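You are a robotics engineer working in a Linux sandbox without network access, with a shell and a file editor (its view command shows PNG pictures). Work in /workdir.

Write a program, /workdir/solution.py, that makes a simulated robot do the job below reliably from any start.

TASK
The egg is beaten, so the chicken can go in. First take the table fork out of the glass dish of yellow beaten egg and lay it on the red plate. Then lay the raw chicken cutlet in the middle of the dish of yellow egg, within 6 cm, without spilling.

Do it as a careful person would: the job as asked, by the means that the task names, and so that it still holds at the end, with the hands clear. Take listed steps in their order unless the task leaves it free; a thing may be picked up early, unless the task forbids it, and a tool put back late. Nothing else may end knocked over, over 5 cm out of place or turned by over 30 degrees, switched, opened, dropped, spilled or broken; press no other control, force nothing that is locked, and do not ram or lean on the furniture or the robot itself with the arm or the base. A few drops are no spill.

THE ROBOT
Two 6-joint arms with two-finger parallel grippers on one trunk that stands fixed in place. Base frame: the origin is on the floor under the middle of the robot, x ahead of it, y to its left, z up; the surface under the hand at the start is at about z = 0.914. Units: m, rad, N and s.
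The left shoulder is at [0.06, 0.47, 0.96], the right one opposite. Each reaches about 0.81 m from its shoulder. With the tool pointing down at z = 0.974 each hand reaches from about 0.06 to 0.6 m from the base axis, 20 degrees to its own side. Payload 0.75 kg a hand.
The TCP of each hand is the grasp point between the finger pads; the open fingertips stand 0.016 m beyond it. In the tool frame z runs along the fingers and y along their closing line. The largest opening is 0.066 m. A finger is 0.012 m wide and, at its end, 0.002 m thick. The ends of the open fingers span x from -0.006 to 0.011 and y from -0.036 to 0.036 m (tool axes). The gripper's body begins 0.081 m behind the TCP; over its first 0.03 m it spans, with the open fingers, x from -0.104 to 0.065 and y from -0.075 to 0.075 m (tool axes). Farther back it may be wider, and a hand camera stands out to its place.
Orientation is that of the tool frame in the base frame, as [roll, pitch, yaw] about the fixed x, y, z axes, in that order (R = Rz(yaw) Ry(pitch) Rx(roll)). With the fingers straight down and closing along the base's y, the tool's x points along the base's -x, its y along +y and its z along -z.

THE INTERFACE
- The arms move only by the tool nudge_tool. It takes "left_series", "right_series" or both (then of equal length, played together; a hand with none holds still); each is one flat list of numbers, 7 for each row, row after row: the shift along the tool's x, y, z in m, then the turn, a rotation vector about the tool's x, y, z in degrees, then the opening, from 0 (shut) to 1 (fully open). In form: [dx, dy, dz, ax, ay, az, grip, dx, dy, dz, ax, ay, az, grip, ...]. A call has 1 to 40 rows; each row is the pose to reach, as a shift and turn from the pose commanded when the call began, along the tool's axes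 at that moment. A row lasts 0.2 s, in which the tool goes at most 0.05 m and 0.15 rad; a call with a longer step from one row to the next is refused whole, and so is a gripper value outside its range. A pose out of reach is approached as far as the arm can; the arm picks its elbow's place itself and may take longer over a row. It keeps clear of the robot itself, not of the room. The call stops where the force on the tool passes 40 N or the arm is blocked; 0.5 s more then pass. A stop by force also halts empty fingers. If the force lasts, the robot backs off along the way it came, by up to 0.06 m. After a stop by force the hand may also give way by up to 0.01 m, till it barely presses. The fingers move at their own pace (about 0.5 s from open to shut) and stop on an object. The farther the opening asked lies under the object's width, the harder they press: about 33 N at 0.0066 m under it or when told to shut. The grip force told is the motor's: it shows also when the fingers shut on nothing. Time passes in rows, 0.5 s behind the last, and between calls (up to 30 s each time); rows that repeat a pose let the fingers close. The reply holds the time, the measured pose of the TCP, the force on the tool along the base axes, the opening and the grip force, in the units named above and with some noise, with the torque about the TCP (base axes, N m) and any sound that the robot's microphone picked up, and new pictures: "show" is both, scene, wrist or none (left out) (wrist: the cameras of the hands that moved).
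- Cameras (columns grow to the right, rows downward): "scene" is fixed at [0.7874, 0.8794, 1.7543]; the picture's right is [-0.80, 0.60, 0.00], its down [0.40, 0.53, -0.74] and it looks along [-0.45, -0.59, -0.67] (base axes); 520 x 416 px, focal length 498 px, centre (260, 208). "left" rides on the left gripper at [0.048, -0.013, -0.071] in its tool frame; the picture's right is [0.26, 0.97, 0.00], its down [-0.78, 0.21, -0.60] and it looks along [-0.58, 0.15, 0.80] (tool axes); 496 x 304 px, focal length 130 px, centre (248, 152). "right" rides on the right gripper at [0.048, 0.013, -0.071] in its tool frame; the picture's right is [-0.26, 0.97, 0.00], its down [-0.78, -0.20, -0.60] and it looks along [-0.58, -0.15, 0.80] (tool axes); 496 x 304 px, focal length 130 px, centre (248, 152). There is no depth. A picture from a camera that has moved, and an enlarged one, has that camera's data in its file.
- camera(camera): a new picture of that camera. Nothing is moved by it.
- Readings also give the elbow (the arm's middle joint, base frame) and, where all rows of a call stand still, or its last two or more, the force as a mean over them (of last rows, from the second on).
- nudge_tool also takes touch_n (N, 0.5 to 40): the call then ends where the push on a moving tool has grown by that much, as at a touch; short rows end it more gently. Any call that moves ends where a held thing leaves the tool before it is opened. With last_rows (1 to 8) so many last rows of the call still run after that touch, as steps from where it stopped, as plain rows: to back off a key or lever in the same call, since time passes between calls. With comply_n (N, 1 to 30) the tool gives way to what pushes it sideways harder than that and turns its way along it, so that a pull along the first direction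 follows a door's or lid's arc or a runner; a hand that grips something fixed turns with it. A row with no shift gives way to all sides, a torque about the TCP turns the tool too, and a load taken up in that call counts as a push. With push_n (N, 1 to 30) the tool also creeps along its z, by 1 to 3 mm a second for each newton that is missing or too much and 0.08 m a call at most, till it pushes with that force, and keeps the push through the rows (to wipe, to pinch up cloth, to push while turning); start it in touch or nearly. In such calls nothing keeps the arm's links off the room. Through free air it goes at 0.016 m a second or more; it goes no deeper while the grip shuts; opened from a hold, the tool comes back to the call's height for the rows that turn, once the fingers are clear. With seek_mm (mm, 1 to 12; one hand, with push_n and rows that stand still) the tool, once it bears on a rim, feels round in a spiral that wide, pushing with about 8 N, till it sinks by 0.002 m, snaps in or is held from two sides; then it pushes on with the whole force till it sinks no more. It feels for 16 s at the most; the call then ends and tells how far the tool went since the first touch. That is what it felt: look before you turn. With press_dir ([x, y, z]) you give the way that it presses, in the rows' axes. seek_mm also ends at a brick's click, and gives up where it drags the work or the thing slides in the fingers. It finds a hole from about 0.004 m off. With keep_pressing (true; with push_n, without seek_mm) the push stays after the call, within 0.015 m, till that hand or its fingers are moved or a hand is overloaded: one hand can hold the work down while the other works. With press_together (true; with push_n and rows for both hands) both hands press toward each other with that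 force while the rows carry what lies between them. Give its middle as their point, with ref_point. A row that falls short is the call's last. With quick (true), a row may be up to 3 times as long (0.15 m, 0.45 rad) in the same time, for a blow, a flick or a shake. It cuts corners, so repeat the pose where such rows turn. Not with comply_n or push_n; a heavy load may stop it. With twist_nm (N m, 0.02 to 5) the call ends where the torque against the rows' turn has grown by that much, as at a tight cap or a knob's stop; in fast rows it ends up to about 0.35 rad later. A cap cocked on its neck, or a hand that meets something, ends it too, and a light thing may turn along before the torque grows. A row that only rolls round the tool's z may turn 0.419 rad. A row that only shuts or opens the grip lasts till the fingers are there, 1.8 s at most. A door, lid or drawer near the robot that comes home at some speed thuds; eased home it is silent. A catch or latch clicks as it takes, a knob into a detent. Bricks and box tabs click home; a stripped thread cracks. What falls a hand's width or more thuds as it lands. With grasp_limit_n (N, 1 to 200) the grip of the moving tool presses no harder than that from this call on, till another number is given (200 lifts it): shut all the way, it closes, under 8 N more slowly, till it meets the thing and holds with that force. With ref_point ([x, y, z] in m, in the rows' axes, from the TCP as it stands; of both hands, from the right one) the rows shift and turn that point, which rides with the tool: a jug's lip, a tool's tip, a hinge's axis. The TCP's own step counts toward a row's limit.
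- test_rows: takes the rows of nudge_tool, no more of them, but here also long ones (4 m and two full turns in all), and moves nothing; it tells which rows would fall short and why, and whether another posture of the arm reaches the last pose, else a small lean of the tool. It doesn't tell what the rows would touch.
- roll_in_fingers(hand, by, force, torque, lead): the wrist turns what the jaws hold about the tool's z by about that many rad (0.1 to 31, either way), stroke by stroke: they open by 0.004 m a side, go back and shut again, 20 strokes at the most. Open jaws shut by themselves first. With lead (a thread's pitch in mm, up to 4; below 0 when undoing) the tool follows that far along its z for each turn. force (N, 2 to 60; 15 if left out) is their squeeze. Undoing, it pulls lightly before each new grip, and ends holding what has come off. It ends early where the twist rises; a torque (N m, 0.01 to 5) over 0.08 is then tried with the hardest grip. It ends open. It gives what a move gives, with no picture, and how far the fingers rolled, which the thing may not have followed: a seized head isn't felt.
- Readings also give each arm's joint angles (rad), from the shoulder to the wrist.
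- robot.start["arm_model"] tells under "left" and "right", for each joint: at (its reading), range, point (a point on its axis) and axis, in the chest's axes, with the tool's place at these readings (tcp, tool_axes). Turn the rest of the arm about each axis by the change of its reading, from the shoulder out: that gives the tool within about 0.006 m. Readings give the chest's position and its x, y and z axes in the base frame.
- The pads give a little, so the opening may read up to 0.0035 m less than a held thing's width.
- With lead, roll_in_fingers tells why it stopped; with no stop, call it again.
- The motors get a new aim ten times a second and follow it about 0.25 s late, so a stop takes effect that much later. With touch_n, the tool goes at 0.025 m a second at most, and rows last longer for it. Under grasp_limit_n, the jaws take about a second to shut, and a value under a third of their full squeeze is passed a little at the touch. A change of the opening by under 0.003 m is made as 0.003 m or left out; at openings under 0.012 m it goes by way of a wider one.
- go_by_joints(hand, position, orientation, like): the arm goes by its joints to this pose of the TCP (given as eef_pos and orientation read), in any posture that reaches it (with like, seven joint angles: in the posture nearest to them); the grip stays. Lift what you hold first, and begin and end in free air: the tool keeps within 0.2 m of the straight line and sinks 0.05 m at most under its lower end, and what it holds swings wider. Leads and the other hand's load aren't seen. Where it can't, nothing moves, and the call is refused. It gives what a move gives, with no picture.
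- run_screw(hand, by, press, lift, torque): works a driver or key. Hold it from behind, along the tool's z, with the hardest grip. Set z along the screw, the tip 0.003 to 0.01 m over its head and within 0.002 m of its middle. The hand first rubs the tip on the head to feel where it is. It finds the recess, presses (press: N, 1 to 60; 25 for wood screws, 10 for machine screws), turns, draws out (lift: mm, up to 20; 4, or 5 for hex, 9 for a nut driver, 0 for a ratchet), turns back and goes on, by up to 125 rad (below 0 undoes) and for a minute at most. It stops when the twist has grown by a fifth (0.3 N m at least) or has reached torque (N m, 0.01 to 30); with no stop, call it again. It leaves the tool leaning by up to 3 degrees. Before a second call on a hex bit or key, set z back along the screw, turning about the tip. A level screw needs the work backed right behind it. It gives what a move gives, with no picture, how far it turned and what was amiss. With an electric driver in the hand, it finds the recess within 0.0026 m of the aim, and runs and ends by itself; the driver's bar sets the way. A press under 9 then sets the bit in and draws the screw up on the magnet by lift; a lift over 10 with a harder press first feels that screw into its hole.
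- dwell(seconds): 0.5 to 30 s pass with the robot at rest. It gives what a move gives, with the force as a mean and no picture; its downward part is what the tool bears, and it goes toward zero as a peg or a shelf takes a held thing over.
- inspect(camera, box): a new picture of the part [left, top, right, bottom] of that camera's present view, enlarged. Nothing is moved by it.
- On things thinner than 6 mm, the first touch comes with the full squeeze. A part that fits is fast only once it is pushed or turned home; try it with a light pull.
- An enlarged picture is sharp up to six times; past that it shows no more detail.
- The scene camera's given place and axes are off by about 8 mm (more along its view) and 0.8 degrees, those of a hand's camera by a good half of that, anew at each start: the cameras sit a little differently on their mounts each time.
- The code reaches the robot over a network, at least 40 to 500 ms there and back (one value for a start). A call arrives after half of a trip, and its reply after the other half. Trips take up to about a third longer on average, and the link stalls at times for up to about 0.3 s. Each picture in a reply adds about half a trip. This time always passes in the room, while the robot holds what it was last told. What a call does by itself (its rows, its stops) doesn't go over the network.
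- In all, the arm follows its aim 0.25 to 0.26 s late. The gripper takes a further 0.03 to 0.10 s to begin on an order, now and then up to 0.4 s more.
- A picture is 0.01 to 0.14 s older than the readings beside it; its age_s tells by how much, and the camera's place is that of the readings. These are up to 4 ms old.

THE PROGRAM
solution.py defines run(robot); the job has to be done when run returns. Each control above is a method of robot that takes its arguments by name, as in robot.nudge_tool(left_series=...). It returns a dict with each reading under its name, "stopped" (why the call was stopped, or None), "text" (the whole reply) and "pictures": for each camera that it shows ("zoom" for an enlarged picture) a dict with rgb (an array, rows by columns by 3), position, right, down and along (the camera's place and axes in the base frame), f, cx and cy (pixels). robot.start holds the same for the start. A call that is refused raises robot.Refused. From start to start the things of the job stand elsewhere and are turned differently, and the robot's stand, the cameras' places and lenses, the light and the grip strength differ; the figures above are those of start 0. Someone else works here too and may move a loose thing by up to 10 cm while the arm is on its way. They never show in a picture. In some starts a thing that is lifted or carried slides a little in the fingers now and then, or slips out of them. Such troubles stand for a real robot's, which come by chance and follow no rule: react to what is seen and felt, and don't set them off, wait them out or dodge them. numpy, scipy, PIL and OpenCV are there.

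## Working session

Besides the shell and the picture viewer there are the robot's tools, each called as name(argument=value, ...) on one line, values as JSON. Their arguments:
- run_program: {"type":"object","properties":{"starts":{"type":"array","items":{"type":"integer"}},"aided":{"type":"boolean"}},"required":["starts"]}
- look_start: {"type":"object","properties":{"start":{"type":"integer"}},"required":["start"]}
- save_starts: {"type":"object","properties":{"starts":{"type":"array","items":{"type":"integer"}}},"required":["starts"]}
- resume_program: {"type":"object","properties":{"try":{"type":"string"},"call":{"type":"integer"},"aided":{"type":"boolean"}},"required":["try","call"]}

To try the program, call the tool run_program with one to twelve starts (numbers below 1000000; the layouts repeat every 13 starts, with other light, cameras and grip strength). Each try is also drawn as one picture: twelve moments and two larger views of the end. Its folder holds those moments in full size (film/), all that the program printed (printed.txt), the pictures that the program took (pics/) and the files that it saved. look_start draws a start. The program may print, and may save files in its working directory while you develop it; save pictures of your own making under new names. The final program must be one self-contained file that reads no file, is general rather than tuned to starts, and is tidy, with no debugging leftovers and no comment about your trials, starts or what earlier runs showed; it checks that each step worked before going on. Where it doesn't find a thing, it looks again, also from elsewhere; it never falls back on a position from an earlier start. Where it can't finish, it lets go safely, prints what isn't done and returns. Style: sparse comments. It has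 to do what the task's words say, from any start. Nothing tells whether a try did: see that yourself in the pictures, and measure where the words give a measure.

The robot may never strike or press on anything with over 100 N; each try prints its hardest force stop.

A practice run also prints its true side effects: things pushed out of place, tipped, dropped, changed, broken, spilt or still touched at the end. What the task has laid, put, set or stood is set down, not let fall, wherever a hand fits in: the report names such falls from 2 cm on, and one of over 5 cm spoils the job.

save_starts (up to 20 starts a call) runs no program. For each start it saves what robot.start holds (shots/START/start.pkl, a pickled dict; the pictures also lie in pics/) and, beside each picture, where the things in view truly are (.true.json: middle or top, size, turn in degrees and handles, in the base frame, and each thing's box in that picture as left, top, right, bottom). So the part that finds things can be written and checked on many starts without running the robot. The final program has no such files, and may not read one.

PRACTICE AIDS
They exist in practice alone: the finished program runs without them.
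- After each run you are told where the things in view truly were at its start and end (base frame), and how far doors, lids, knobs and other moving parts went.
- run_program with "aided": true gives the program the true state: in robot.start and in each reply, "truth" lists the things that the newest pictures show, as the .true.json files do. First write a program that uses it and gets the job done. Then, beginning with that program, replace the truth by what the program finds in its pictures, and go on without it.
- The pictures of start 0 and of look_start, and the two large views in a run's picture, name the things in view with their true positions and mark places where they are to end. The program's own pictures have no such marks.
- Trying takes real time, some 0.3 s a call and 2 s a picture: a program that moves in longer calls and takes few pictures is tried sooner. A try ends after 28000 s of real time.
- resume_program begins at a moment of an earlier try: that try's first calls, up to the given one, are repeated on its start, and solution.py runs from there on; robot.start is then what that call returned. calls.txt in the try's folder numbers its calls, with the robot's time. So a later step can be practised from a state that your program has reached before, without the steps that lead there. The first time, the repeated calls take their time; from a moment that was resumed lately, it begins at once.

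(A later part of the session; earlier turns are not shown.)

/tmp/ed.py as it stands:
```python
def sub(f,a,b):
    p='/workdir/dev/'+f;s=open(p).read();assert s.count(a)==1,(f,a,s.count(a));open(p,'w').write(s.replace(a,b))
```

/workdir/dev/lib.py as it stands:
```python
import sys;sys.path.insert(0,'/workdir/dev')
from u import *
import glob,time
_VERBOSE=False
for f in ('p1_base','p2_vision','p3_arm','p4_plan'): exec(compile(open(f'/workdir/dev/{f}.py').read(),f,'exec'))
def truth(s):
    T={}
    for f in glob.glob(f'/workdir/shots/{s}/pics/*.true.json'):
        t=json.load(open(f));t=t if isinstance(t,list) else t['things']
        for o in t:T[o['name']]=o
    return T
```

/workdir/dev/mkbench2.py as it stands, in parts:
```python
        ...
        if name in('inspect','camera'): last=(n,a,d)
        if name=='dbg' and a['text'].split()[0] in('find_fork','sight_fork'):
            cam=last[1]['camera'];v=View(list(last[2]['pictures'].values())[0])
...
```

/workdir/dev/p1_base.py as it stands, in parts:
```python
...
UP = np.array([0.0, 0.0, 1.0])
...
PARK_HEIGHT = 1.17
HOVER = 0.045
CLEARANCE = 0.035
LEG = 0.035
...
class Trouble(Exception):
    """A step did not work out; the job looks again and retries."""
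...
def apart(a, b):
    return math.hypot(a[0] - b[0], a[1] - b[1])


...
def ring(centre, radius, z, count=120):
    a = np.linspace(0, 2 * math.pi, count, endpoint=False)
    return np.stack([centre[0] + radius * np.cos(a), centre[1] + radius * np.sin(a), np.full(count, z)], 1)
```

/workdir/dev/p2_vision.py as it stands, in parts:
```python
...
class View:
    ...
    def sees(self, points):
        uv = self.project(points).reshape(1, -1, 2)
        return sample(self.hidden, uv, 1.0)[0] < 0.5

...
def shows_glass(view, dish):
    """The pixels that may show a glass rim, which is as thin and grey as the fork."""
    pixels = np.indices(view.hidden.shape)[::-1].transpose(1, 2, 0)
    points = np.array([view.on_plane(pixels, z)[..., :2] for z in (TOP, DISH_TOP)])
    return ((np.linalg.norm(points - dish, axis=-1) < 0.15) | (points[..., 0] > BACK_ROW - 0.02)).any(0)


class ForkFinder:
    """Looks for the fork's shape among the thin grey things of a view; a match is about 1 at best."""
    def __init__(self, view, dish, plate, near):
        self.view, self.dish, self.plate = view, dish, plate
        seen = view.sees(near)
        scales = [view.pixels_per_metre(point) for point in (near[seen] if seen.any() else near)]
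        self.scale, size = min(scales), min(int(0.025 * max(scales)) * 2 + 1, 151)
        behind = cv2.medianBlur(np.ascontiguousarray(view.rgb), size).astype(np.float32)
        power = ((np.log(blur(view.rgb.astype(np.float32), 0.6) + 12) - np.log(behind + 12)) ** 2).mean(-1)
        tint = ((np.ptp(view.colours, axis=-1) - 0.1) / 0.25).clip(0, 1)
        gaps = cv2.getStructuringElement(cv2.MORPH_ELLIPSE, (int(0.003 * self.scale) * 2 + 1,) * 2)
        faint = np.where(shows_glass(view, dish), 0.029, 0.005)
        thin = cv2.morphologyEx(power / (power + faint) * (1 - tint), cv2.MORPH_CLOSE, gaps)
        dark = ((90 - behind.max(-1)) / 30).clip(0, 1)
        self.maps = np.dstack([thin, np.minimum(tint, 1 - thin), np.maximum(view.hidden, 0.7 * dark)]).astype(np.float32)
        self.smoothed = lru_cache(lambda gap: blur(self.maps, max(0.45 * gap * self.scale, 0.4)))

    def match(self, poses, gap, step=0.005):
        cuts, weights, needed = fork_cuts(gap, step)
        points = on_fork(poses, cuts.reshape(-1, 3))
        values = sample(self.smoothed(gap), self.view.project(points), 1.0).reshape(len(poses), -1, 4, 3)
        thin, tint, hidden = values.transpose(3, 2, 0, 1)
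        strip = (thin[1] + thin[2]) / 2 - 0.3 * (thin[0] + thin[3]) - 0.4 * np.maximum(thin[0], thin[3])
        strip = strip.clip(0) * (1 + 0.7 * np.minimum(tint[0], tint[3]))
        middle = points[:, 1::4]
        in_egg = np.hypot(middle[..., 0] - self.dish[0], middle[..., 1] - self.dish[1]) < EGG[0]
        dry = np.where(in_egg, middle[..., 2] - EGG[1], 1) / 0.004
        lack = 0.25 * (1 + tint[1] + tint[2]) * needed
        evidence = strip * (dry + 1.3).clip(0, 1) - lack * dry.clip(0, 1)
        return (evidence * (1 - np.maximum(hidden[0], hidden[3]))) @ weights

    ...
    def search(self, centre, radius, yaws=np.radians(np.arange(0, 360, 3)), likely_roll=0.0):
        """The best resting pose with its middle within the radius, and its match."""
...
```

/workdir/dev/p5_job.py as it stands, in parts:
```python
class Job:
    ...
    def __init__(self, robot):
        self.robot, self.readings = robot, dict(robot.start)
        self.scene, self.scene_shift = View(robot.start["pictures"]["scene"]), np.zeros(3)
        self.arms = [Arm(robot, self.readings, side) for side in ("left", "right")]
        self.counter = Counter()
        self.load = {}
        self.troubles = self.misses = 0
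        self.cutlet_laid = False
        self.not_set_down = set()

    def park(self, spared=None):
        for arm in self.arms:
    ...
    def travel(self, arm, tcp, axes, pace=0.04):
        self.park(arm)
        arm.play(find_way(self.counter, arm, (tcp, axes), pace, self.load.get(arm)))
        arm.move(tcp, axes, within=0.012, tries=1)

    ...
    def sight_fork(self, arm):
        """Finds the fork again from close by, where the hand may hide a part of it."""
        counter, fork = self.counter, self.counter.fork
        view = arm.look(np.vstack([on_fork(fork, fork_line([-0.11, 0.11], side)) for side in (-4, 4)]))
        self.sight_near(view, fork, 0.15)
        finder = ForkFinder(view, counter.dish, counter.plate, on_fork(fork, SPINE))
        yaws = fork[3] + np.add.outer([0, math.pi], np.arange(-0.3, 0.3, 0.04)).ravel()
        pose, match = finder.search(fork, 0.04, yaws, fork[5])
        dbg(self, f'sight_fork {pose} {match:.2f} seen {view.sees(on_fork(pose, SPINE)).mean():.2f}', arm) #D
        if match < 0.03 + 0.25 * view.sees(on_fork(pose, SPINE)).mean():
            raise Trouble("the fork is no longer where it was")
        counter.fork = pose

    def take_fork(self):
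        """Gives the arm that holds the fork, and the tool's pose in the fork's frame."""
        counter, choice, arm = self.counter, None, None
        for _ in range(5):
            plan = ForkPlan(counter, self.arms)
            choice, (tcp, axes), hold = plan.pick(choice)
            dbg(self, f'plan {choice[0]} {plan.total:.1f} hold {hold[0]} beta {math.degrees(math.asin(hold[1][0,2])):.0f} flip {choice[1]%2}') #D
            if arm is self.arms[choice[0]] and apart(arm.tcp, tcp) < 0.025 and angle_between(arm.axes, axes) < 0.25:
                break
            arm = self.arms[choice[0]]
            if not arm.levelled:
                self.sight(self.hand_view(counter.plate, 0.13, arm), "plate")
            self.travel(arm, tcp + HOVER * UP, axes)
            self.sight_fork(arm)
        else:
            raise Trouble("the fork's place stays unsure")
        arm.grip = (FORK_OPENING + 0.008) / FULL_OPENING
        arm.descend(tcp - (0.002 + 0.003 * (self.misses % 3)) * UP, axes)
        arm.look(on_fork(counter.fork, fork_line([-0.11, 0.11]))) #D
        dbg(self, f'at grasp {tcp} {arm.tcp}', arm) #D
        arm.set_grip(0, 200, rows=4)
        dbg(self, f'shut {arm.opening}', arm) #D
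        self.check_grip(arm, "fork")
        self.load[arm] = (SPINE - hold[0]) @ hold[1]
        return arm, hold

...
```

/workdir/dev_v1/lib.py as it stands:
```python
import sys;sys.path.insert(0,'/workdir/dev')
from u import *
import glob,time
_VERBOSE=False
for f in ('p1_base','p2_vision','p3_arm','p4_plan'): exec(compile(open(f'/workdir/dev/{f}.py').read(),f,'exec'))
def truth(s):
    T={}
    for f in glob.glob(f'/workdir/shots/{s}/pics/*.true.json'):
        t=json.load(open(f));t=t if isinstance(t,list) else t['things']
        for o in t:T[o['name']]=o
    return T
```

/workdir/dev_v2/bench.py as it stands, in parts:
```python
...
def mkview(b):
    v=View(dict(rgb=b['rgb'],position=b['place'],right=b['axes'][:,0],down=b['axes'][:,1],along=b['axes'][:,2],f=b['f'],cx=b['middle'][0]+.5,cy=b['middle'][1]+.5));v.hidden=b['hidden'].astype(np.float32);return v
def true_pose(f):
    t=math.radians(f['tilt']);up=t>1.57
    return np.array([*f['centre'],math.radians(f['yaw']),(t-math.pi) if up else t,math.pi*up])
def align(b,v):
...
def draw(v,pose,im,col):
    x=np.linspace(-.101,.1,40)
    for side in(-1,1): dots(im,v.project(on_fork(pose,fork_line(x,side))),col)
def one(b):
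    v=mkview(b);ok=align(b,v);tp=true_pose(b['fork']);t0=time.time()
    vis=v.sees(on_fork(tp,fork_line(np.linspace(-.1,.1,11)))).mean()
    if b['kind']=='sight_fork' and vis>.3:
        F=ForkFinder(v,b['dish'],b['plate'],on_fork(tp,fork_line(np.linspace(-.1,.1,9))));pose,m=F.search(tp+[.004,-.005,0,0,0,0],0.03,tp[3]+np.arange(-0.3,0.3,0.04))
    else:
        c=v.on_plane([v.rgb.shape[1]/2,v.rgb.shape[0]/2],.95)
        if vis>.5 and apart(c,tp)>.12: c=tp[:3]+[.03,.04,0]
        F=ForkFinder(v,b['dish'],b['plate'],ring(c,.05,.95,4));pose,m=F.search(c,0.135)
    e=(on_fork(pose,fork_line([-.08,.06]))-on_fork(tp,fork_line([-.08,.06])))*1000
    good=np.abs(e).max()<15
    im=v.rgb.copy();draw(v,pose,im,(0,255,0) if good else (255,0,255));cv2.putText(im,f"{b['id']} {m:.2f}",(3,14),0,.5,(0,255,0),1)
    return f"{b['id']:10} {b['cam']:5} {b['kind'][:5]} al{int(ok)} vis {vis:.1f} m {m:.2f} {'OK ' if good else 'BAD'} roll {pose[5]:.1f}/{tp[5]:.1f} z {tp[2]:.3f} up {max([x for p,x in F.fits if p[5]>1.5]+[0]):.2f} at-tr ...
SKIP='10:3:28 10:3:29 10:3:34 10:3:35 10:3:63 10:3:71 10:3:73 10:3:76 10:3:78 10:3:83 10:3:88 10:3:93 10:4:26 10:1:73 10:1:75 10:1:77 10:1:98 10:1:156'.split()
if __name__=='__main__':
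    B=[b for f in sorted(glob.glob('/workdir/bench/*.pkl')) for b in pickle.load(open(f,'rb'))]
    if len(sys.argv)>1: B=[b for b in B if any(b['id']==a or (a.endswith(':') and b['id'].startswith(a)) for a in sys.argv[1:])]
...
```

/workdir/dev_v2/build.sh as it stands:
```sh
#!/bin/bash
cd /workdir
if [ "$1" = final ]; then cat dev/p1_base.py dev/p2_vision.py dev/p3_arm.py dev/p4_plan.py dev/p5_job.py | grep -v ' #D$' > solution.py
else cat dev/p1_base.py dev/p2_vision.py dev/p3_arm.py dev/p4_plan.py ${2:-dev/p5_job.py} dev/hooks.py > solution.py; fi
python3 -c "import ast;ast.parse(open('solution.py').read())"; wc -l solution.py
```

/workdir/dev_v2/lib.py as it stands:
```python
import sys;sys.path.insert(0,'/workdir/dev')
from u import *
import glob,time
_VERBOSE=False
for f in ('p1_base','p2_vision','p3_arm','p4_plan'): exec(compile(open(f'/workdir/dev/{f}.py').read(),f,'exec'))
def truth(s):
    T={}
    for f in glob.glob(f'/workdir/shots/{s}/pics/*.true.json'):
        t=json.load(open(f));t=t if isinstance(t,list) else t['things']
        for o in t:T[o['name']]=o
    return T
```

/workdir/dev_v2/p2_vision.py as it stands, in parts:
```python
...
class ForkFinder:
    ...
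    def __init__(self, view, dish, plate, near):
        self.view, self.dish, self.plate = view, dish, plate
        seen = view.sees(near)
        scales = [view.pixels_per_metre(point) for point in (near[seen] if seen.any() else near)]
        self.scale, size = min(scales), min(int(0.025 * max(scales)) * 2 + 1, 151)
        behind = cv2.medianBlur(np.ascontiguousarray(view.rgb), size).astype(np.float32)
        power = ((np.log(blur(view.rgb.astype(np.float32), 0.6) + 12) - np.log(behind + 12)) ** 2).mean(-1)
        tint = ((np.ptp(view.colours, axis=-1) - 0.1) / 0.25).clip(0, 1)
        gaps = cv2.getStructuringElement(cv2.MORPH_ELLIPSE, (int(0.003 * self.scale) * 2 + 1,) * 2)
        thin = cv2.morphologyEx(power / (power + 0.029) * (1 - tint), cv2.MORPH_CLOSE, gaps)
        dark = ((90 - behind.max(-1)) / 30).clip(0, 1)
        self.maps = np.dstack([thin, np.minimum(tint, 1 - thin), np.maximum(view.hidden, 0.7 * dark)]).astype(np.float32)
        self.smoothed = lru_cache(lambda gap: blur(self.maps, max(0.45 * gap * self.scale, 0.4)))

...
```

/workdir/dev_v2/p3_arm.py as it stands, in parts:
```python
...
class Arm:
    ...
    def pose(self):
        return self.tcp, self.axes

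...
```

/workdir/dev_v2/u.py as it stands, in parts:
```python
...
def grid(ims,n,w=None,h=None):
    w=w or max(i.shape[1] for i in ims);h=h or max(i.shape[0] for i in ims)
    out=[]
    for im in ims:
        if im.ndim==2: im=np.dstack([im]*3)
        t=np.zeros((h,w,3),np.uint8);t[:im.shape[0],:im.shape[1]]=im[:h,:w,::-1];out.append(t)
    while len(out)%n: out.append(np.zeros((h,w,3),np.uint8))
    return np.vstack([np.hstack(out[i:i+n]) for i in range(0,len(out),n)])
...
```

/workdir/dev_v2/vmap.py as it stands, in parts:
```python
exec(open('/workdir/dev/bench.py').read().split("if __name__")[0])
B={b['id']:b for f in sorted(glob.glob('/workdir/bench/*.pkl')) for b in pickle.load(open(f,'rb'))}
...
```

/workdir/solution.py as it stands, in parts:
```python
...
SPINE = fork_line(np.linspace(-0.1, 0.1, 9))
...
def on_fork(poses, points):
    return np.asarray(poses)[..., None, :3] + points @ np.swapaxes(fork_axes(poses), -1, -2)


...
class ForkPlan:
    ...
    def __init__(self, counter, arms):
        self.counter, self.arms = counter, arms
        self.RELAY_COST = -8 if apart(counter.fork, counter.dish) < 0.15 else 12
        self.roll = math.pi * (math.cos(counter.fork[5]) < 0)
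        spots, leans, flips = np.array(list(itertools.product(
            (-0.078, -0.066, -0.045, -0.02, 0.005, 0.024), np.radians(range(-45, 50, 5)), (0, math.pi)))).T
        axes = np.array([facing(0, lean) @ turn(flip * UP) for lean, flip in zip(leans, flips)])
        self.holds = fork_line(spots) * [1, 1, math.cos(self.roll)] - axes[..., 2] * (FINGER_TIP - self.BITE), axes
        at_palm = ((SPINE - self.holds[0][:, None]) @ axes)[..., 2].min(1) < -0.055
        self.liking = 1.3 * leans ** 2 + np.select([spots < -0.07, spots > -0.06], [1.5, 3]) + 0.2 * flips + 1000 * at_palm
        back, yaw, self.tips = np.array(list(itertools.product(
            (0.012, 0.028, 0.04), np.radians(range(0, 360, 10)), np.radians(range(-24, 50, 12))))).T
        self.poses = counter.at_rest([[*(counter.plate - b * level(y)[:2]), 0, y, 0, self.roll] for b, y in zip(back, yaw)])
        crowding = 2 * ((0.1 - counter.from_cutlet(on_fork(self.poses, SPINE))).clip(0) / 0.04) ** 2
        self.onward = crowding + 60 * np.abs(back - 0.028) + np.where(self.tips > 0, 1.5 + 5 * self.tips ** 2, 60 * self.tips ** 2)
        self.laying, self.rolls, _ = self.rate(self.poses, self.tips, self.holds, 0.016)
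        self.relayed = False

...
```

View /workdir/view/a.png

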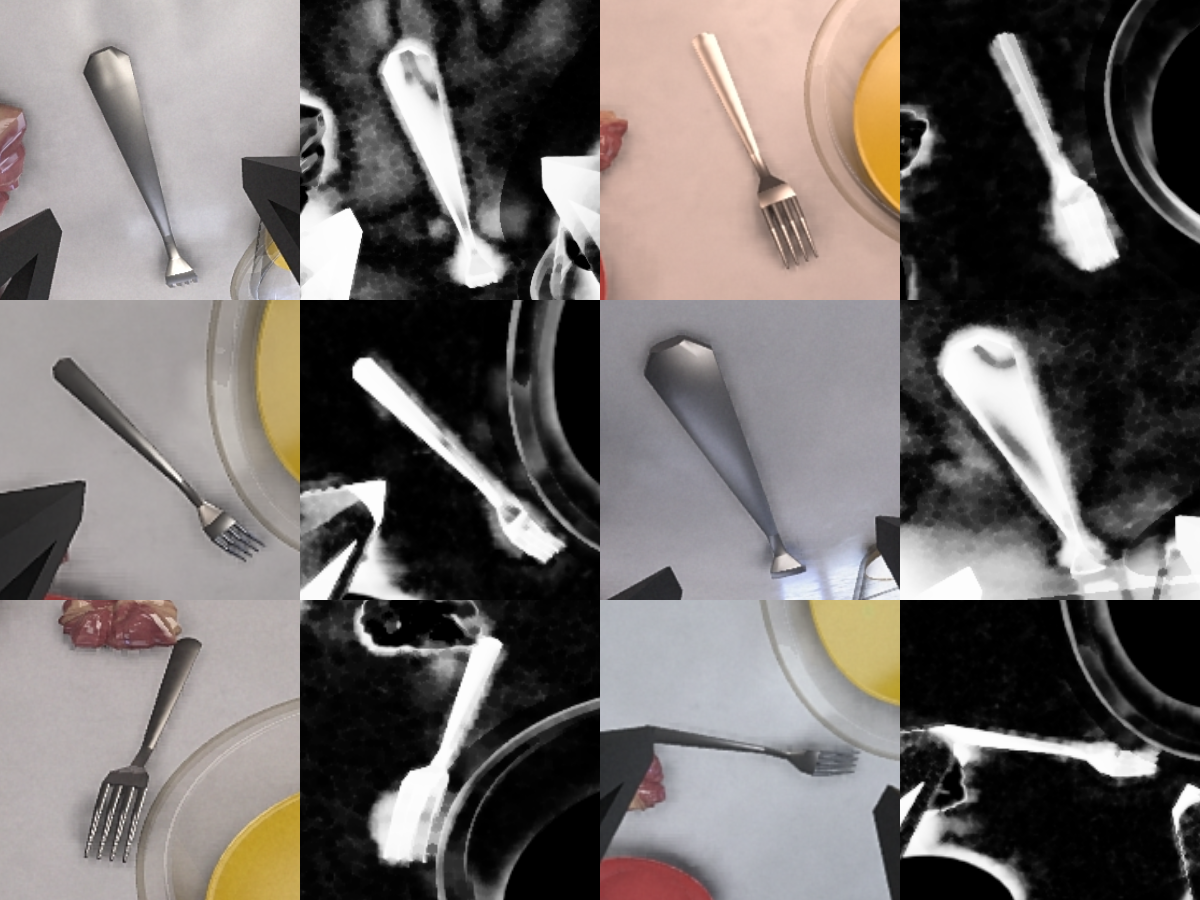

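```bash
cd /workdir; export OMP_NUM_THREADS=1 OPENBLAS_NUM_THREADS=1; cat > /tmp/e6.py <<'EOF'
exec(open('/tmp/ed.py').read())
sub('p2_vision.py','''        faint = np.where(shows_glass(view, dish), 0.029, 0.005)
        thin = cv2.morphologyEx(power / (power + faint) * (1 - tint), cv2.MORPH_CLOSE, gaps)
''','''        thin = cv2.morphologyEx(power / (power + 0.029) * (1 - tint), cv2.MORPH_CLOSE, gaps)
        tint = np.minimum(tint, 1 - thin)
        backdrop = np.where(shows_glass(view, dish), tint, 1 - thin)
''')
sub('p2_vision.py','np.dstack([thin, np.minimum(tint, 1 - thin), np.maximum(view.hidden, 0.7 * dark)])','np.dstack([thin, tint, backdrop, np.maximum(view.hidden, 0.7 * dark)])')
sub('p2_vision.py','''.reshape(len(poses), -1, 4, 3)
        thin, tint, hidden =''','''.reshape(len(poses), -1, 4, 4)
        thin, tint, backdrop, hidden =''')
sub('p2_vision.py','np.minimum(tint[0], tint[3])','np.minimum(backdrop[0], backdrop[3])')
EOF
python3 /tmp/e6.py; cat > /tmp/cmp.py <<'EOF'
import re,sys
A={l.split()[0]:l for l in open(sys.argv[1])};B={l.split()[0]:l for l in open(sys.argv[2])}
for k in B:
    a,b=[re.search(r' m (\S+) (\S+)',x[k]).groups() for x in (A,B)]
    if (abs(float(a[0])-float(b[0]))>.04 and float(a[0])<.45) or a[1]!=b[1] or b[1]=='BAD': print(B[k][:35],*a,'->',B[k][37:130].rstrip())
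EOF
python3 dev/bench.py > /tmp/b1.txt; python3 /tmp/cmp.py /tmp/b0.txt /tmp/b1.txt
```

```text
9:7:7      scene find_ al1 vis 1.0  0.43 OK -> 0.53 OK  roll 0.3/0.0 z 0.963 up 0.04 at-true 0.53 e [-0. -2. -2.] [-1. -1. -1.] 3.2s
10:0:7     scene find_ al1 vis 1.0  0.31 OK -> 0.39 OK  roll 0.2/0.0 z 0.963 up 0.10 at-true 0.40 e [-0. -1. -3.] [-1. -1. -1.] 3.3s
10:0:9     left  sight al0 vis 0.5  0.18 OK -> 0.30 OK  roll -0.1/0.0 z 0.963 up 0.29 at-true 0.29 e [-2.  0. -0.] [-4. -5.  0.] 0.9s
10:2:7     scene find_ al1 vis 1.0  0.43 OK -> 0.51 OK  roll 0.2/0.0 z 0.963 up 0.36 at-true 0.51 e [ 0. -3. -1.] [-0. -3. -1.] 3.3s
10:2:9     left  sight al0 vis 0.5  0.33 OK -> 0.48 OK  roll -0.1/0.0 z 0.963 up 0.47 at-true 0.47 e [-2. -8.  4.] [ 3. -3.  1.] 0.9s
10:2:28    scene find_ al1 vis 1.0  0.34 OK -> 0.42 OK  roll -0.0/0.0 z 0.947 up 0.20 at-true 0.42 e [-0. -1.  2.] [-1. -2. -1.] 3.2s
10:3:7     scene find_ al1 vis 1.0  0.44 OK -> 0.56 OK  roll -0.1/0.0 z 0.963 up 0.37 at-true 0.55 e [-0.  2. -2.] [-0.  1.  0.] 3.2s
10:3:30    scene find_ al1 vis 0.0  0.03 BAD -> 0.05 BAD roll -0.0/3.1 z 0.923 up 0.04 at-true 0.00  2.8s
10:3:31    scene find_ al1 vis 0.0  0.01 BAD -> 0.04 BAD roll -0.1/3.1 z 0.923 up 0.04 at-true 0.00  3.0s
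10:3:46    right find_ al1 vis 0.2  0.06 BAD -> 0.12 BAD roll 0.2/3.1 z 0.923 up 0.13 at-true 0.01  2.9s
10:3:48    right find_ al1 vis 0.0  0.06 BAD -> 0.11 BAD roll 0.0/3.1 z 0.923 up 0.10 at-true 0.00  2.9s
10:3:53    left  find_ al1 vis 0.4  0.05 BAD -> 0.05 BAD roll 0.0/3.1 z 0.923 up 0.06 at-true 0.16  3.0s
10:3:56    right find_ al1 vis 0.0  0.01 BAD -> 0.03 BAD roll 0.0/3.1 z 0.923 up 0.03 at-true 0.00  3.0s
10:3:58    right find_ al0 vis 0.0  -0.00 BAD -> 0.04 BAD roll -0.1/3.1 z 0.923 up 0.06 at-true 0.00  2.9s
10:3:61    scene find_ al1 vis 0.0  0.04 BAD -> 0.09 BAD roll 0.0/3.1 z 0.923 up 0.06 at-true 0.00  3.1s
10:5:7     scene find_ al1 vis 1.0  0.36 OK -> 0.41 OK  roll -0.0/0.0 z 0.963 up 0.28 at-true 0.41 e [ 2.  1. -0.] [ 2.  4. -2.] 3.1s
11:7:7     scene find_ al1 vis 1.0  0.42 OK -> 0.53 OK  roll 0.3/0.0 z 0.963 up 0.02 at-true 0.53 e [-0. -2. -2.] [-1. -1. -1.] 3.1s
19:9:9     scene find_ al1 vis 1.0  0.28 BAD -> 0.29 OK  roll 0.2/0.0 z 0.963 up 0.13 at-true 0.28 e [-6.  2. -2.] [-2.  0. -0.] 3.1s
19:9:71    right sight al1 vis 1.0  0.16 BAD -> 0.16 BAD roll -0.1/0.0 z 0.927 up 0.12 at-true 0.07  0.9s
19:9:83    left  sight al1 vis 0.5  0.03 BAD -> 0.03 BAD roll -0.0/0.0 z 0.927 up 0.03 at-true -0.00  0.9s
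21:13:9    scene find_ al1 vis 1.0  0.40 OK -> 0.54 OK  roll 0.0/0.0 z 0.963 up 0.38 at-true 0.54 e [10.  2.  1.] [ 9. -0.  3.] 3.1s
21:13:54   scene find_ al1 vis 1.0  0.35 OK -> 0.41 OK  roll -0.1/0.0 z 0.948 up 0.37 at-true 0.40 e [-4. -3.  1.] [-2. -2. -1.] 2.9s
21:24:53   scene find_ al1 vis 1.0  0.27 OK -> 0.36 OK  roll 3.0/3.1 z 0.935 up 0.36 at-true -0.19 e [-4. -5. 10.] [-3. -3. -6.] 3.0s
23:11:50   scene find_ al1 vis 1.0  0.29 OK -> 0.51 OK  roll -0.1/0.0 z 0.922 up 0.32 at-true 0.51 e [-2. -1. -2.] [-3.  1.  4.] 3.0s
23:11:52   left  find_ al1 vis 0.9  0.24 OK -> 0.39 OK  roll -0.1/0.0 z 0.922 up 0.36 at-true 0.38 e [-4.  1. -1.] [-3. -1.  2.] 2.9s
23:11:57   right sight al0 vis 1.0  0.23 OK -> 0.48 OK  roll -0.1/0.0 z 0.922 up 0.36 at-true 0.39 e [ 4. -5.  3.] [ 4. -4.  8.] 0.9s
23:11:100  left  find_ al1 vis 0.9  0.22 OK -> 0.36 OK  roll -0.1/0.0 z 0.922 up 0.33 at-true 0.35 e [-4.  1. -1.] [-3. -1.  1.] 2.9s
23:18:56   scene find_ al1 vis 1.0  0.06 OK -> 0.20 OK  roll 0.0/0.0 z 0.922 up 0.14 at-true 0.13 e [-6.  2. -4.] [-6. -1.  3.] 3.1s
23:18:57   scene find_ al1 vis 1.0  0.07 OK -> 0.20 OK  roll -0.0/0.0 z 0.922 up 0.16 at-true 0.16 e [-8.  3. -1.] [-7. -1.  2.] 3.0s
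23:18:59   left  find_ al1 vis 1.0  0.34 OK -> 0.56 OK  roll -0.2/0.0 z 0.922 up 0.50 at-true 0.56 e [ 7. -1.  1.] [6. 3. 2.] 3.1s
23:18:64   right sight al0 vis 1.0  0.20 BAD -> 0.47 BAD roll -0.0/0.0 z 0.922 up 0.38 at-true 0.04  0.9s
23:23:9    scene find_ al1 vis 1.0  0.28 BAD -> 0.28 BAD roll 3.3/0.0 z 0.963 up 0.28 at-true 0.17  3.0s
23:23:57   scene find_ al1 vis 1.0  0.12 OK -> 0.25 OK  roll 0.2/0.0 z 0.922 up 0.13 at-true 0.25 e [-2. -0. -1.] [-2. -0.  1.] 3.1s
23:23:58   scene find_ al1 vis 1.0  0.15 OK -> 0.28 OK  roll 0.2/0.0 z 0.922 up 0.16 at-true 0.27 e [-3. -0. -1.] [-3. -1.  1.] 3.3s
23:23:60   left  find_ al1 vis 1.0  0.38 OK -> 0.66 OK  roll -0.2/0.0 z 0.922 up 0.61 at-true 0.65 e [-9.  5.  1.] [-7.  2.  3.] 3.1s
23:23:65   right sight al0 vis 1.0  0.24 OK -> 0.47 OK  roll -0.2/0.0 z 0.922 up 0.38 at-true 0.49 e [ 0. -6.  2.] [ 2. -9.  3.] 1.0s
23:23:81   right sight al0 vis 1.0  0.25 OK -> 0.50 OK  roll -0.1/0.0 z 0.922 up 0.35 at-true 0.51 e [ 0. -6.  3.] [  3. -10.   3.] 1.1s
23:23:84   scene find_ al1 vis 1.0  0.13 OK -> 0.26 OK  roll 0.2/0.0 z 0.922 up 0.18 at-true 0.25 e [-3. -0. -2.] [-3. -1.  1.] 3.1s
23:23:90   right sight al0 vis 1.0  0.24 OK -> 0.48 OK  roll -0.1/0.0 z 0.922 up 0.33 at-true 0.53 e [ 1. -6.  4.] [ 2. -9.  4.] 1.0s
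23:23:140  right sight al0 vis 1.0  0.25 OK -> 0.51 OK  roll -0.1/0.0 z 0.922 up 0.41 at-true 0.55 e [ 0. -6.  3.] [ 2. -9.  3.] 1.0s
23:26:9    scene find_ al1 vis 1.0  0.24 OK -> 0.36 OK  roll 0.4/0.0 z 0.963 up 0.09 at-true 0.35 e [-0.  0. -3.] [-0.  4. -0.] 3.4s
23:26:13   left  sight al0 vis 0.5  0.20 OK -> 0.30 OK  roll -0.1/0.0 z 0.963 up 0.30 at-true 0.30 e [-2. -1. -0.] [-3. -5. -0.] 1.0s
23:26:49   scene find_ al1 vis 1.0  0.32 OK -> 0.47 OK  roll -0.1/0.0 z 0.922 up 0.34 at-true 0.49 e [-2. -7. -1.] [-4. -5.  2.] 3.3s
23:26:51   left  find_ al1 vis 0.8  0.23 OK -> 0.41 OK  roll -0.2/0.0 z 0.922 up 0.35 at-true 0.41 e [ 0.  5. -1.] [-0.  5.  1.] 3.3s
23:26:56   right sight al0 vis 1.0  0.25 OK -> 0.49 OK  roll -0.1/0.0 z 0.922 up 0.30 at-true 0.50 e [ 3. -5.  3.] [-1. -1.  3.] 1.0s
```

```bash
cd /workdir; export OMP_NUM_THREADS=1 OPENBLAS_NUM_THREADS=1; cat > /tmp/neg.py <<'EOF'
src=open('/workdir/dev/bench.py').read().split("if __name__")[0];exec(src)
def neg(a):
    b,c=a;v=mkview(b);align(b,v);tp=true_pose(b['fork'])
    F=ForkFinder(v,b['dish'],b['plate'],ring(c,.05,.95,4));pose,m=F.search(c,0.135)
    im=v.rgb.copy();draw(v,pose,im,(255,0,255));cv2.putText(im,f"{b['id']} {m:.2f}",(3,14),0,.5,(0,255,0),1)
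    return m,b['id'],pose.round(2),round(apart(pose,tp),2),im
if __name__=='__main__':
    B=[b for f in sorted(glob.glob('/workdir/bench/*.pkl')) for b in pickle.load(open(f,'rb')) if b['kind']=='find_fork' and b['id'] not in SKIP]
    rng=np.random.default_rng(0);J=[]
    for b in B:
        v=mkview(b);tp=true_pose(b['fork'])
        C=[c for c in rng.uniform([.3,-.3],[.6,.46],(60,2)) if apart(c,tp)>.22 and v.sees(ring(c,.06,.93,8)).mean()>.7]
        J+=[(b,c) for c in C[:1]]
    with Pool(2) as p:R=sorted(p.map(neg,J,1),key=lambda r:-r[0])
    print(len(R),[round(r[0],2) for r in R])
    for r in R[:6]:print(r[:4])
    cv2.imwrite('/workdir/view/a.png',grid([cv2.resize(r[4],None,fx=.8,fy=.8) for r in R[:6]],3))
EOF
python3 /tmp/neg.py
```

```text
64 [0.25, 0.21, 0.2, 0.19, 0.15, 0.15, 0.14, 0.14, 0.14, 0.13, 0.12, 0.11, 0.11, 0.1, 0.1, 0.1, 0.1, 0.1, 0.1, 0.09, 0.09, 0.09, 0.09, 0.09, 0.09, 0.09, 0.09, 0.08, 0.08, 0.08, 0.08, 0.08, 0.08, 0.07, 0.07, 0.06, 0.06, 0.06, 0.06, 0.06, 0.06, 0.06, 0.06, 0.05, 0.05, 0.05, 0.05, 0.04, 0.04, 0.04, 0.04, 0.04, 0.04, 0.04, 0.03, 0.03, 0.03, 0.03, 0.03, 0.02, 0.02, 0.01, 0.01, 0.01]
(0.25035432782024153, '10:4:7', array([ 0.4 ,  0.23,  0.93,  2.35,  0.01, -0.05]), 0.1)
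(0.21126413531601426, '10:3:22', array([ 0.42, -0.06,  0.95,  1.04, -0.27, -0.07]), 0.32)
(0.1963735980879025, '21:13:56', array([ 0.44, -0.06,  0.94,  5.16, -0.15, -0.03]), 0.09)
(0.18646907124202697, '23:26:9', array([ 0.52,  0.05,  0.92,  2.11, -0.08,  3.13]), 0.17)
(0.1530000042915344, '10:1:29', array([ 0.29,  0.41,  0.97,  2.41, -0.4 , -0.  ]), 0.43)
(0.15299999356269836, '9:7:25', array([ 0.32,  0.32,  0.97,  2.73, -0.4 ,  0.06]), 0.36)
```

View /workdir/view/a.png

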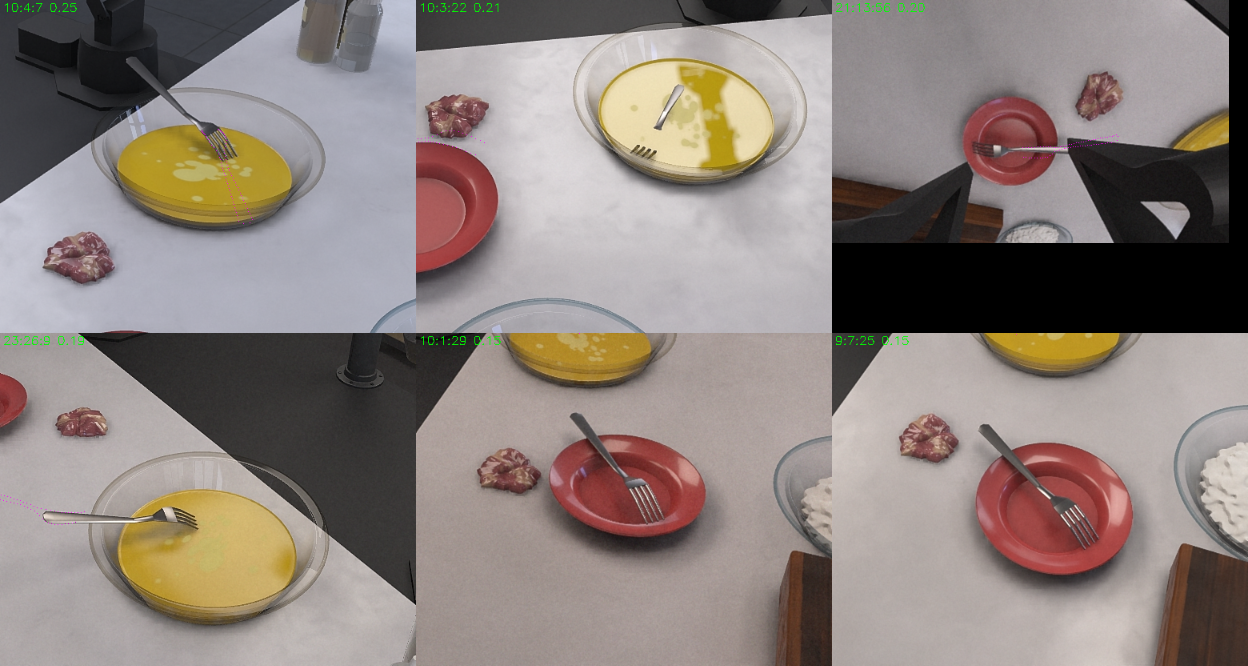

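```bash
cd /workdir; export OMP_NUM_THREADS=1 OPENBLAS_NUM_THREADS=1; cat > /tmp/e7.py <<'EOF'
exec(open('/tmp/ed.py').read())
sub('p5_job.py','''            self.travel(arm, tcp + HOVER * UP, axes)
            self.sight_fork(arm)
''','''            camera_height = (hold[0] + hold[1] @ arm.camera_place)[2]
            self.travel(arm, tcp + max(HOVER, VIEW_HEIGHT - camera_height) * UP, axes)
            self.sight_fork(arm)
''')
sub('p1_base.py','''HOVER = 0.045
''','''HOVER, VIEW_HEIGHT = 0.045, 0.115
''')
sub('p5_job.py','''        if match < 0.03 + 0.25 * view.sees(on_fork(pose, SPINE)).mean():
            raise Trouble("the fork is no longer where it was")
        counter.fork = pose
''','''        if match > 0.03 + 0.25 * view.sees(on_fork(pose, SPINE)).mean():
            counter.fork = pose
        elif self.doubted is None or apart(self.doubted, fork) > 0.02:
            self.doubted = fork[:2].copy()
            raise Trouble("the fork does not show where it was")
''')
sub('p5_job.py','''        """Finds the fork again from close by, where the hand may hide a part of it."""''',
'''        """Finds the fork again from close by. If it does not show, its place has to be confirmed from above."""''')
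sub('p5_job.py','''        self.not_set_down = set()
''','''        self.not_set_down = set()
        self.doubted = None
''')
EOF
python3 /tmp/e7.py; cat > dev/force_relay.sh <<'EOF'
cd /workdir; dev/build.sh; python3 - <<'EOF2'
s=open('/workdir/solution.py').read()
s=s.replace("        self.counter, self.arms = counter, arms\n","        self.counter, self.arms = counter, arms\n        self.RELAY_COST = -8 if apart(counter.fork, counter.dish) < 0.15 else 12\n")
open('/workdir/solution.py','w').write(s)
EOF2
EOF
bash dev/force_relay.sh
```

```text
1319 solution.py
```

run_program(starts=[11,26,18,23], aided=true)

```text
start 11: the program ran to its end; ended at 475 s after 154 calls; force stops 0; side effects: none; picture: runs/024_start11/film.png
truly, at the start (base frame, m): table fork middle [0.495, 0.185, 0.963], turned -173.0 degrees; red side plate middle [0.503, -0.162, 0.928], turned 11.0 degrees; chicken cutlet middle [0.357, -0.05, 0.921]; egg pie dish middle [0.406, 0.217, 0.94], turned -139.0 degrees; nozzle cap middle [0.336, 0.552, 1.096], turned -80.0 degrees; oil squeeze bottle middle [0.336, 0.552, 1.0], turned -80.0 degrees; vinegar squeeze bottle middle [0.395, 0.56, 0.972], turned -80.0 degrees; cayenne jar lid middle [0.559, 0.516, 1.014], turned -38.0 degrees; lid middle [0.354, 0.626, 1.109], turned -90.0 degrees; cayenne pepper jar middle [0.559, 0.516, 0.966], turned -38.0 degrees
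truly, at the end (base frame, m): table fork middle [0.428, 0.042, 0.922], turned 6.0 degrees; red side plate middle [0.503, -0.162, 0.928], turned 11.0 degrees; chicken cutlet middle [0.357, -0.05, 0.921]; egg pie dish middle [0.406, 0.217, 0.94], turned -139.0 degrees; nozzle cap middle [0.336, 0.552, 1.096], turned -80.0 degrees; lid middle [0.354, 0.626, 1.109], turned -90.0 degrees; oil squeeze bottle middle [0.336, 0.552, 1.0], turned -80.0 degrees; olive oil bottle middle [0.354, 0.626, 1.015], turned -90.0 degrees; vinegar squeeze bottle middle [0.395, 0.56, 0.972], turned -80.0 degrees; cayenne jar lid middle [0.559, 0.516, 1.014], turned -38.0 degrees; cayenne pepper jar middle [0.559, 0.516, 0.966], turned -38.0 degrees
truly, parts that move: utensil unit top drawer slides from 0 (shut) to 460 (open) mm: 0 at the start, 0 to 0 on the way, 0 at the end
Looking again: no hand can take the fork and reach the plate
Looking again: no hand can take the fork and reach the plate
Looking again: no hand can take the fork and reach the plate
Looking again: no hand can take the fork and reach the plate
Looking again: no hand can take the fork and reach the plate
Looking again: no hand can take the fork and reach the plate
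Looking again: no hand can take the fork and reach the plate
Looking again: no hand can take the fork and reach the plate
Looking again: no hand can take the fork and reach the plate
Looking again: no hand can take the fork and reach the plate
Looking again: no hand can take the fork and reach the plate
Looking again: no hand can take the fork and reach the plate
Looking again: no hand can take the fork and reach the plate
Not done: the fork is not known to lie on the red plate.
Not done: the cutlet is not known to lie in the middle of the egg.

start 26: the program ran to its end; ended at 194 s after 107 calls; force stops 0; side effects: none; picture: runs/024_start26/film.png
truly, at the start (base frame, m): table fork middle [0.438, 0.202, 0.963], turned 165.0 degrees; red side plate middle [0.49, -0.17, 0.928], turned -107.0 degrees; chicken cutlet middle [0.357, -0.05, 0.921]; egg pie dish middle [0.367, 0.265, 0.94], turned -161.0 degrees; nozzle cap middle [0.336, 0.552, 1.096], turned -80.0 degrees; oil squeeze bottle middle [0.336, 0.552, 1.0], turned -80.0 degrees; nozzle cap middle [0.395, 0.56, 1.041], turned -80.0 degrees; vinegar squeeze bottle middle [0.395, 0.56, 0.972], turned -80.0 degrees; cayenne jar lid middle [0.559, 0.516, 1.014], turned -38.0 degrees
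truly, at the end (base frame, m): table fork middle [0.461, -0.19, 0.935], turned 23.0 degrees; red side plate middle [0.49, -0.17, 0.928], turned -107.0 degrees; chicken cutlet middle [0.366, 0.259, 0.926]; egg pie dish middle [0.367, 0.265, 0.94], turned -161.0 degrees; nozzle cap middle [0.336, 0.552, 1.096], turned -80.0 degrees; lid middle [0.354, 0.626, 1.109], turned -90.0 degrees; oil squeeze bottle middle [0.336, 0.552, 1.0], turned -80.0 degrees; nozzle cap middle [0.395, 0.56, 1.041], turned -80.0 degrees; olive oil bottle middle [0.354, 0.626, 1.015], turned -90.0 degrees; vinegar squeeze bottle middle [0.395, 0.56, 0.972], turned -80.0 degrees; cayenne jar lid middle [0.559, 0.516, 1.014], turned -38.0 degrees; cayenne pepper jar middle [0.559, 0.516, 0.966], turned -38.0 degrees

start 18: the program ran to its end; ended at 336 s after 163 calls; force stops 0; side effects: none; picture: runs/024_start18/film.png
truly, at the start (base frame, m): table fork middle [0.524, 0.251, 0.963], turned 175.0 degrees; red side plate middle [0.523, -0.074, 0.928], turned -127.0 degrees; chicken cutlet middle [0.407, 0.0, 0.921]; egg pie dish middle [0.444, 0.301, 0.94], turned -151.0 degrees; lid middle [0.404, 0.676, 1.109], turned -90.0 degrees; olive oil bottle middle [0.404, 0.676, 1.015], turned -90.0 degrees; nozzle cap middle [0.386, 0.602, 1.096], turned -80.0 degrees; oil squeeze bottle middle [0.386, 0.602, 1.0], turned -80.0 degrees; nozzle cap middle [0.445, 0.61, 1.041], turned -80.0 degrees; vinegar squeeze bottle middle [0.445, 0.61, 0.972], turned -80.0 degrees; cayenne jar lid middle [0.61, 0.566, 1.014], turned -38.0 degrees; cayenne pepper jar middle [0.61, 0.566, 0.966], turned -38.0 degrees
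truly, at the end (base frame, m): table fork middle [0.513, -0.079, 0.938], turned 16.0 degrees; red side plate middle [0.523, -0.074, 0.928], turned -127.0 degrees; chicken cutlet middle [0.439, 0.304, 0.926]; egg pie dish middle [0.443, 0.305, 0.94], turned -149.0 degrees; nozzle cap middle [0.386, 0.602, 1.096], turned -80.0 degrees; oil squeeze bottle middle [0.386, 0.602, 1.0], turned -80.0 degrees; lid middle [0.404, 0.676, 1.109], turned -90.0 degrees; nozzle cap middle [0.445, 0.61, 1.041], turned -80.0 degrees; olive oil bottle middle [0.404, 0.676, 1.015], turned -90.0 degrees; vinegar squeeze bottle middle [0.445, 0.61, 0.972], turned -80.0 degrees; cayenne jar lid middle [0.61, 0.566, 1.014], turned -38.0 degrees; cayenne pepper jar middle [0.61, 0.566, 0.966], turned -38.0 degrees
truly, parts that move: utensil unit top drawer slides from 0 (shut) to 460 (open) mm: 0 at the start, 0 to 0 on the way, 0 at the end; dish cupboard left door turns from 0 (shut) to 105 (open) degrees: 0 at the start, 0 to 0 on the way, 0 at the end
Looking again: the fork is not between the fingers
Looking again: the left arm was stopped: stopped in row 5 (left hand): the held thing left the tool; the commanded pose is now the measured one

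start 23: the program ran to its end; ended at 264 s after 132 calls; force stops 0; side effects: none; picture: runs/024_start23/film.png
truly, at the start (base frame, m): table fork middle [0.53, 0.344, 0.963], turned -140.0 degrees; red side plate middle [0.555, -0.075, 0.928], turned -49.0 degrees; chicken cutlet middle [0.407, 0.0, 0.921]; egg pie dish middle [0.438, 0.323, 0.94], turned -107.0 degrees; lid middle [0.404, 0.676, 1.109], turned -90.0 degrees; nozzle cap middle [0.386, 0.602, 1.096], turned -80.0 degrees; olive oil bottle middle [0.404, 0.676, 1.015], turned -90.0 degrees; oil squeeze bottle middle [0.386, 0.602, 1.0], turned -80.0 degrees; nozzle cap middle [0.445, 0.61, 1.041], turned -80.0 degrees; vinegar squeeze bottle middle [0.445, 0.61, 0.972], turned -80.0 degrees; cayenne jar lid middle [0.609, 0.566, 1.014], turned -38.0 degrees
truly, at the end (base frame, m): table fork middle [0.519, -0.083, 0.947], turned 12.0 degrees; red side plate middle [0.555, -0.075, 0.928], turned -49.0 degrees; chicken cutlet middle [0.441, 0.32, 0.926]; egg pie dish middle [0.438, 0.323, 0.94], turned -107.0 degrees; nozzle cap middle [0.386, 0.602, 1.096], turned -80.0 degrees; oil squeeze bottle middle [0.386, 0.602, 1.0], turned -80.0 degrees; lid middle [0.404, 0.676, 1.109], turned -90.0 degrees; nozzle cap middle [0.445, 0.61, 1.041], turned -80.0 degrees; olive oil bottle middle [0.404, 0.676, 1.015], turned -90.0 degrees; vinegar squeeze bottle middle [0.445, 0.61, 0.972], turned -80.0 degrees; cayenne jar lid middle [0.609, 0.566, 1.014], turned -38.0 degrees; cayenne pepper jar middle [0.609, 0.566, 0.966], turned -38.0 degrees
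truly, parts that move: utensil unit top drawer slides from 0 (shut) to 460 (open) mm: 0 at the start, 0 to 0 on the way, 0 at the end
Looking again: the left arm was stopped: stopped in row 3 (left hand): the held thing left the tool; the commanded pose is now the measured one
```

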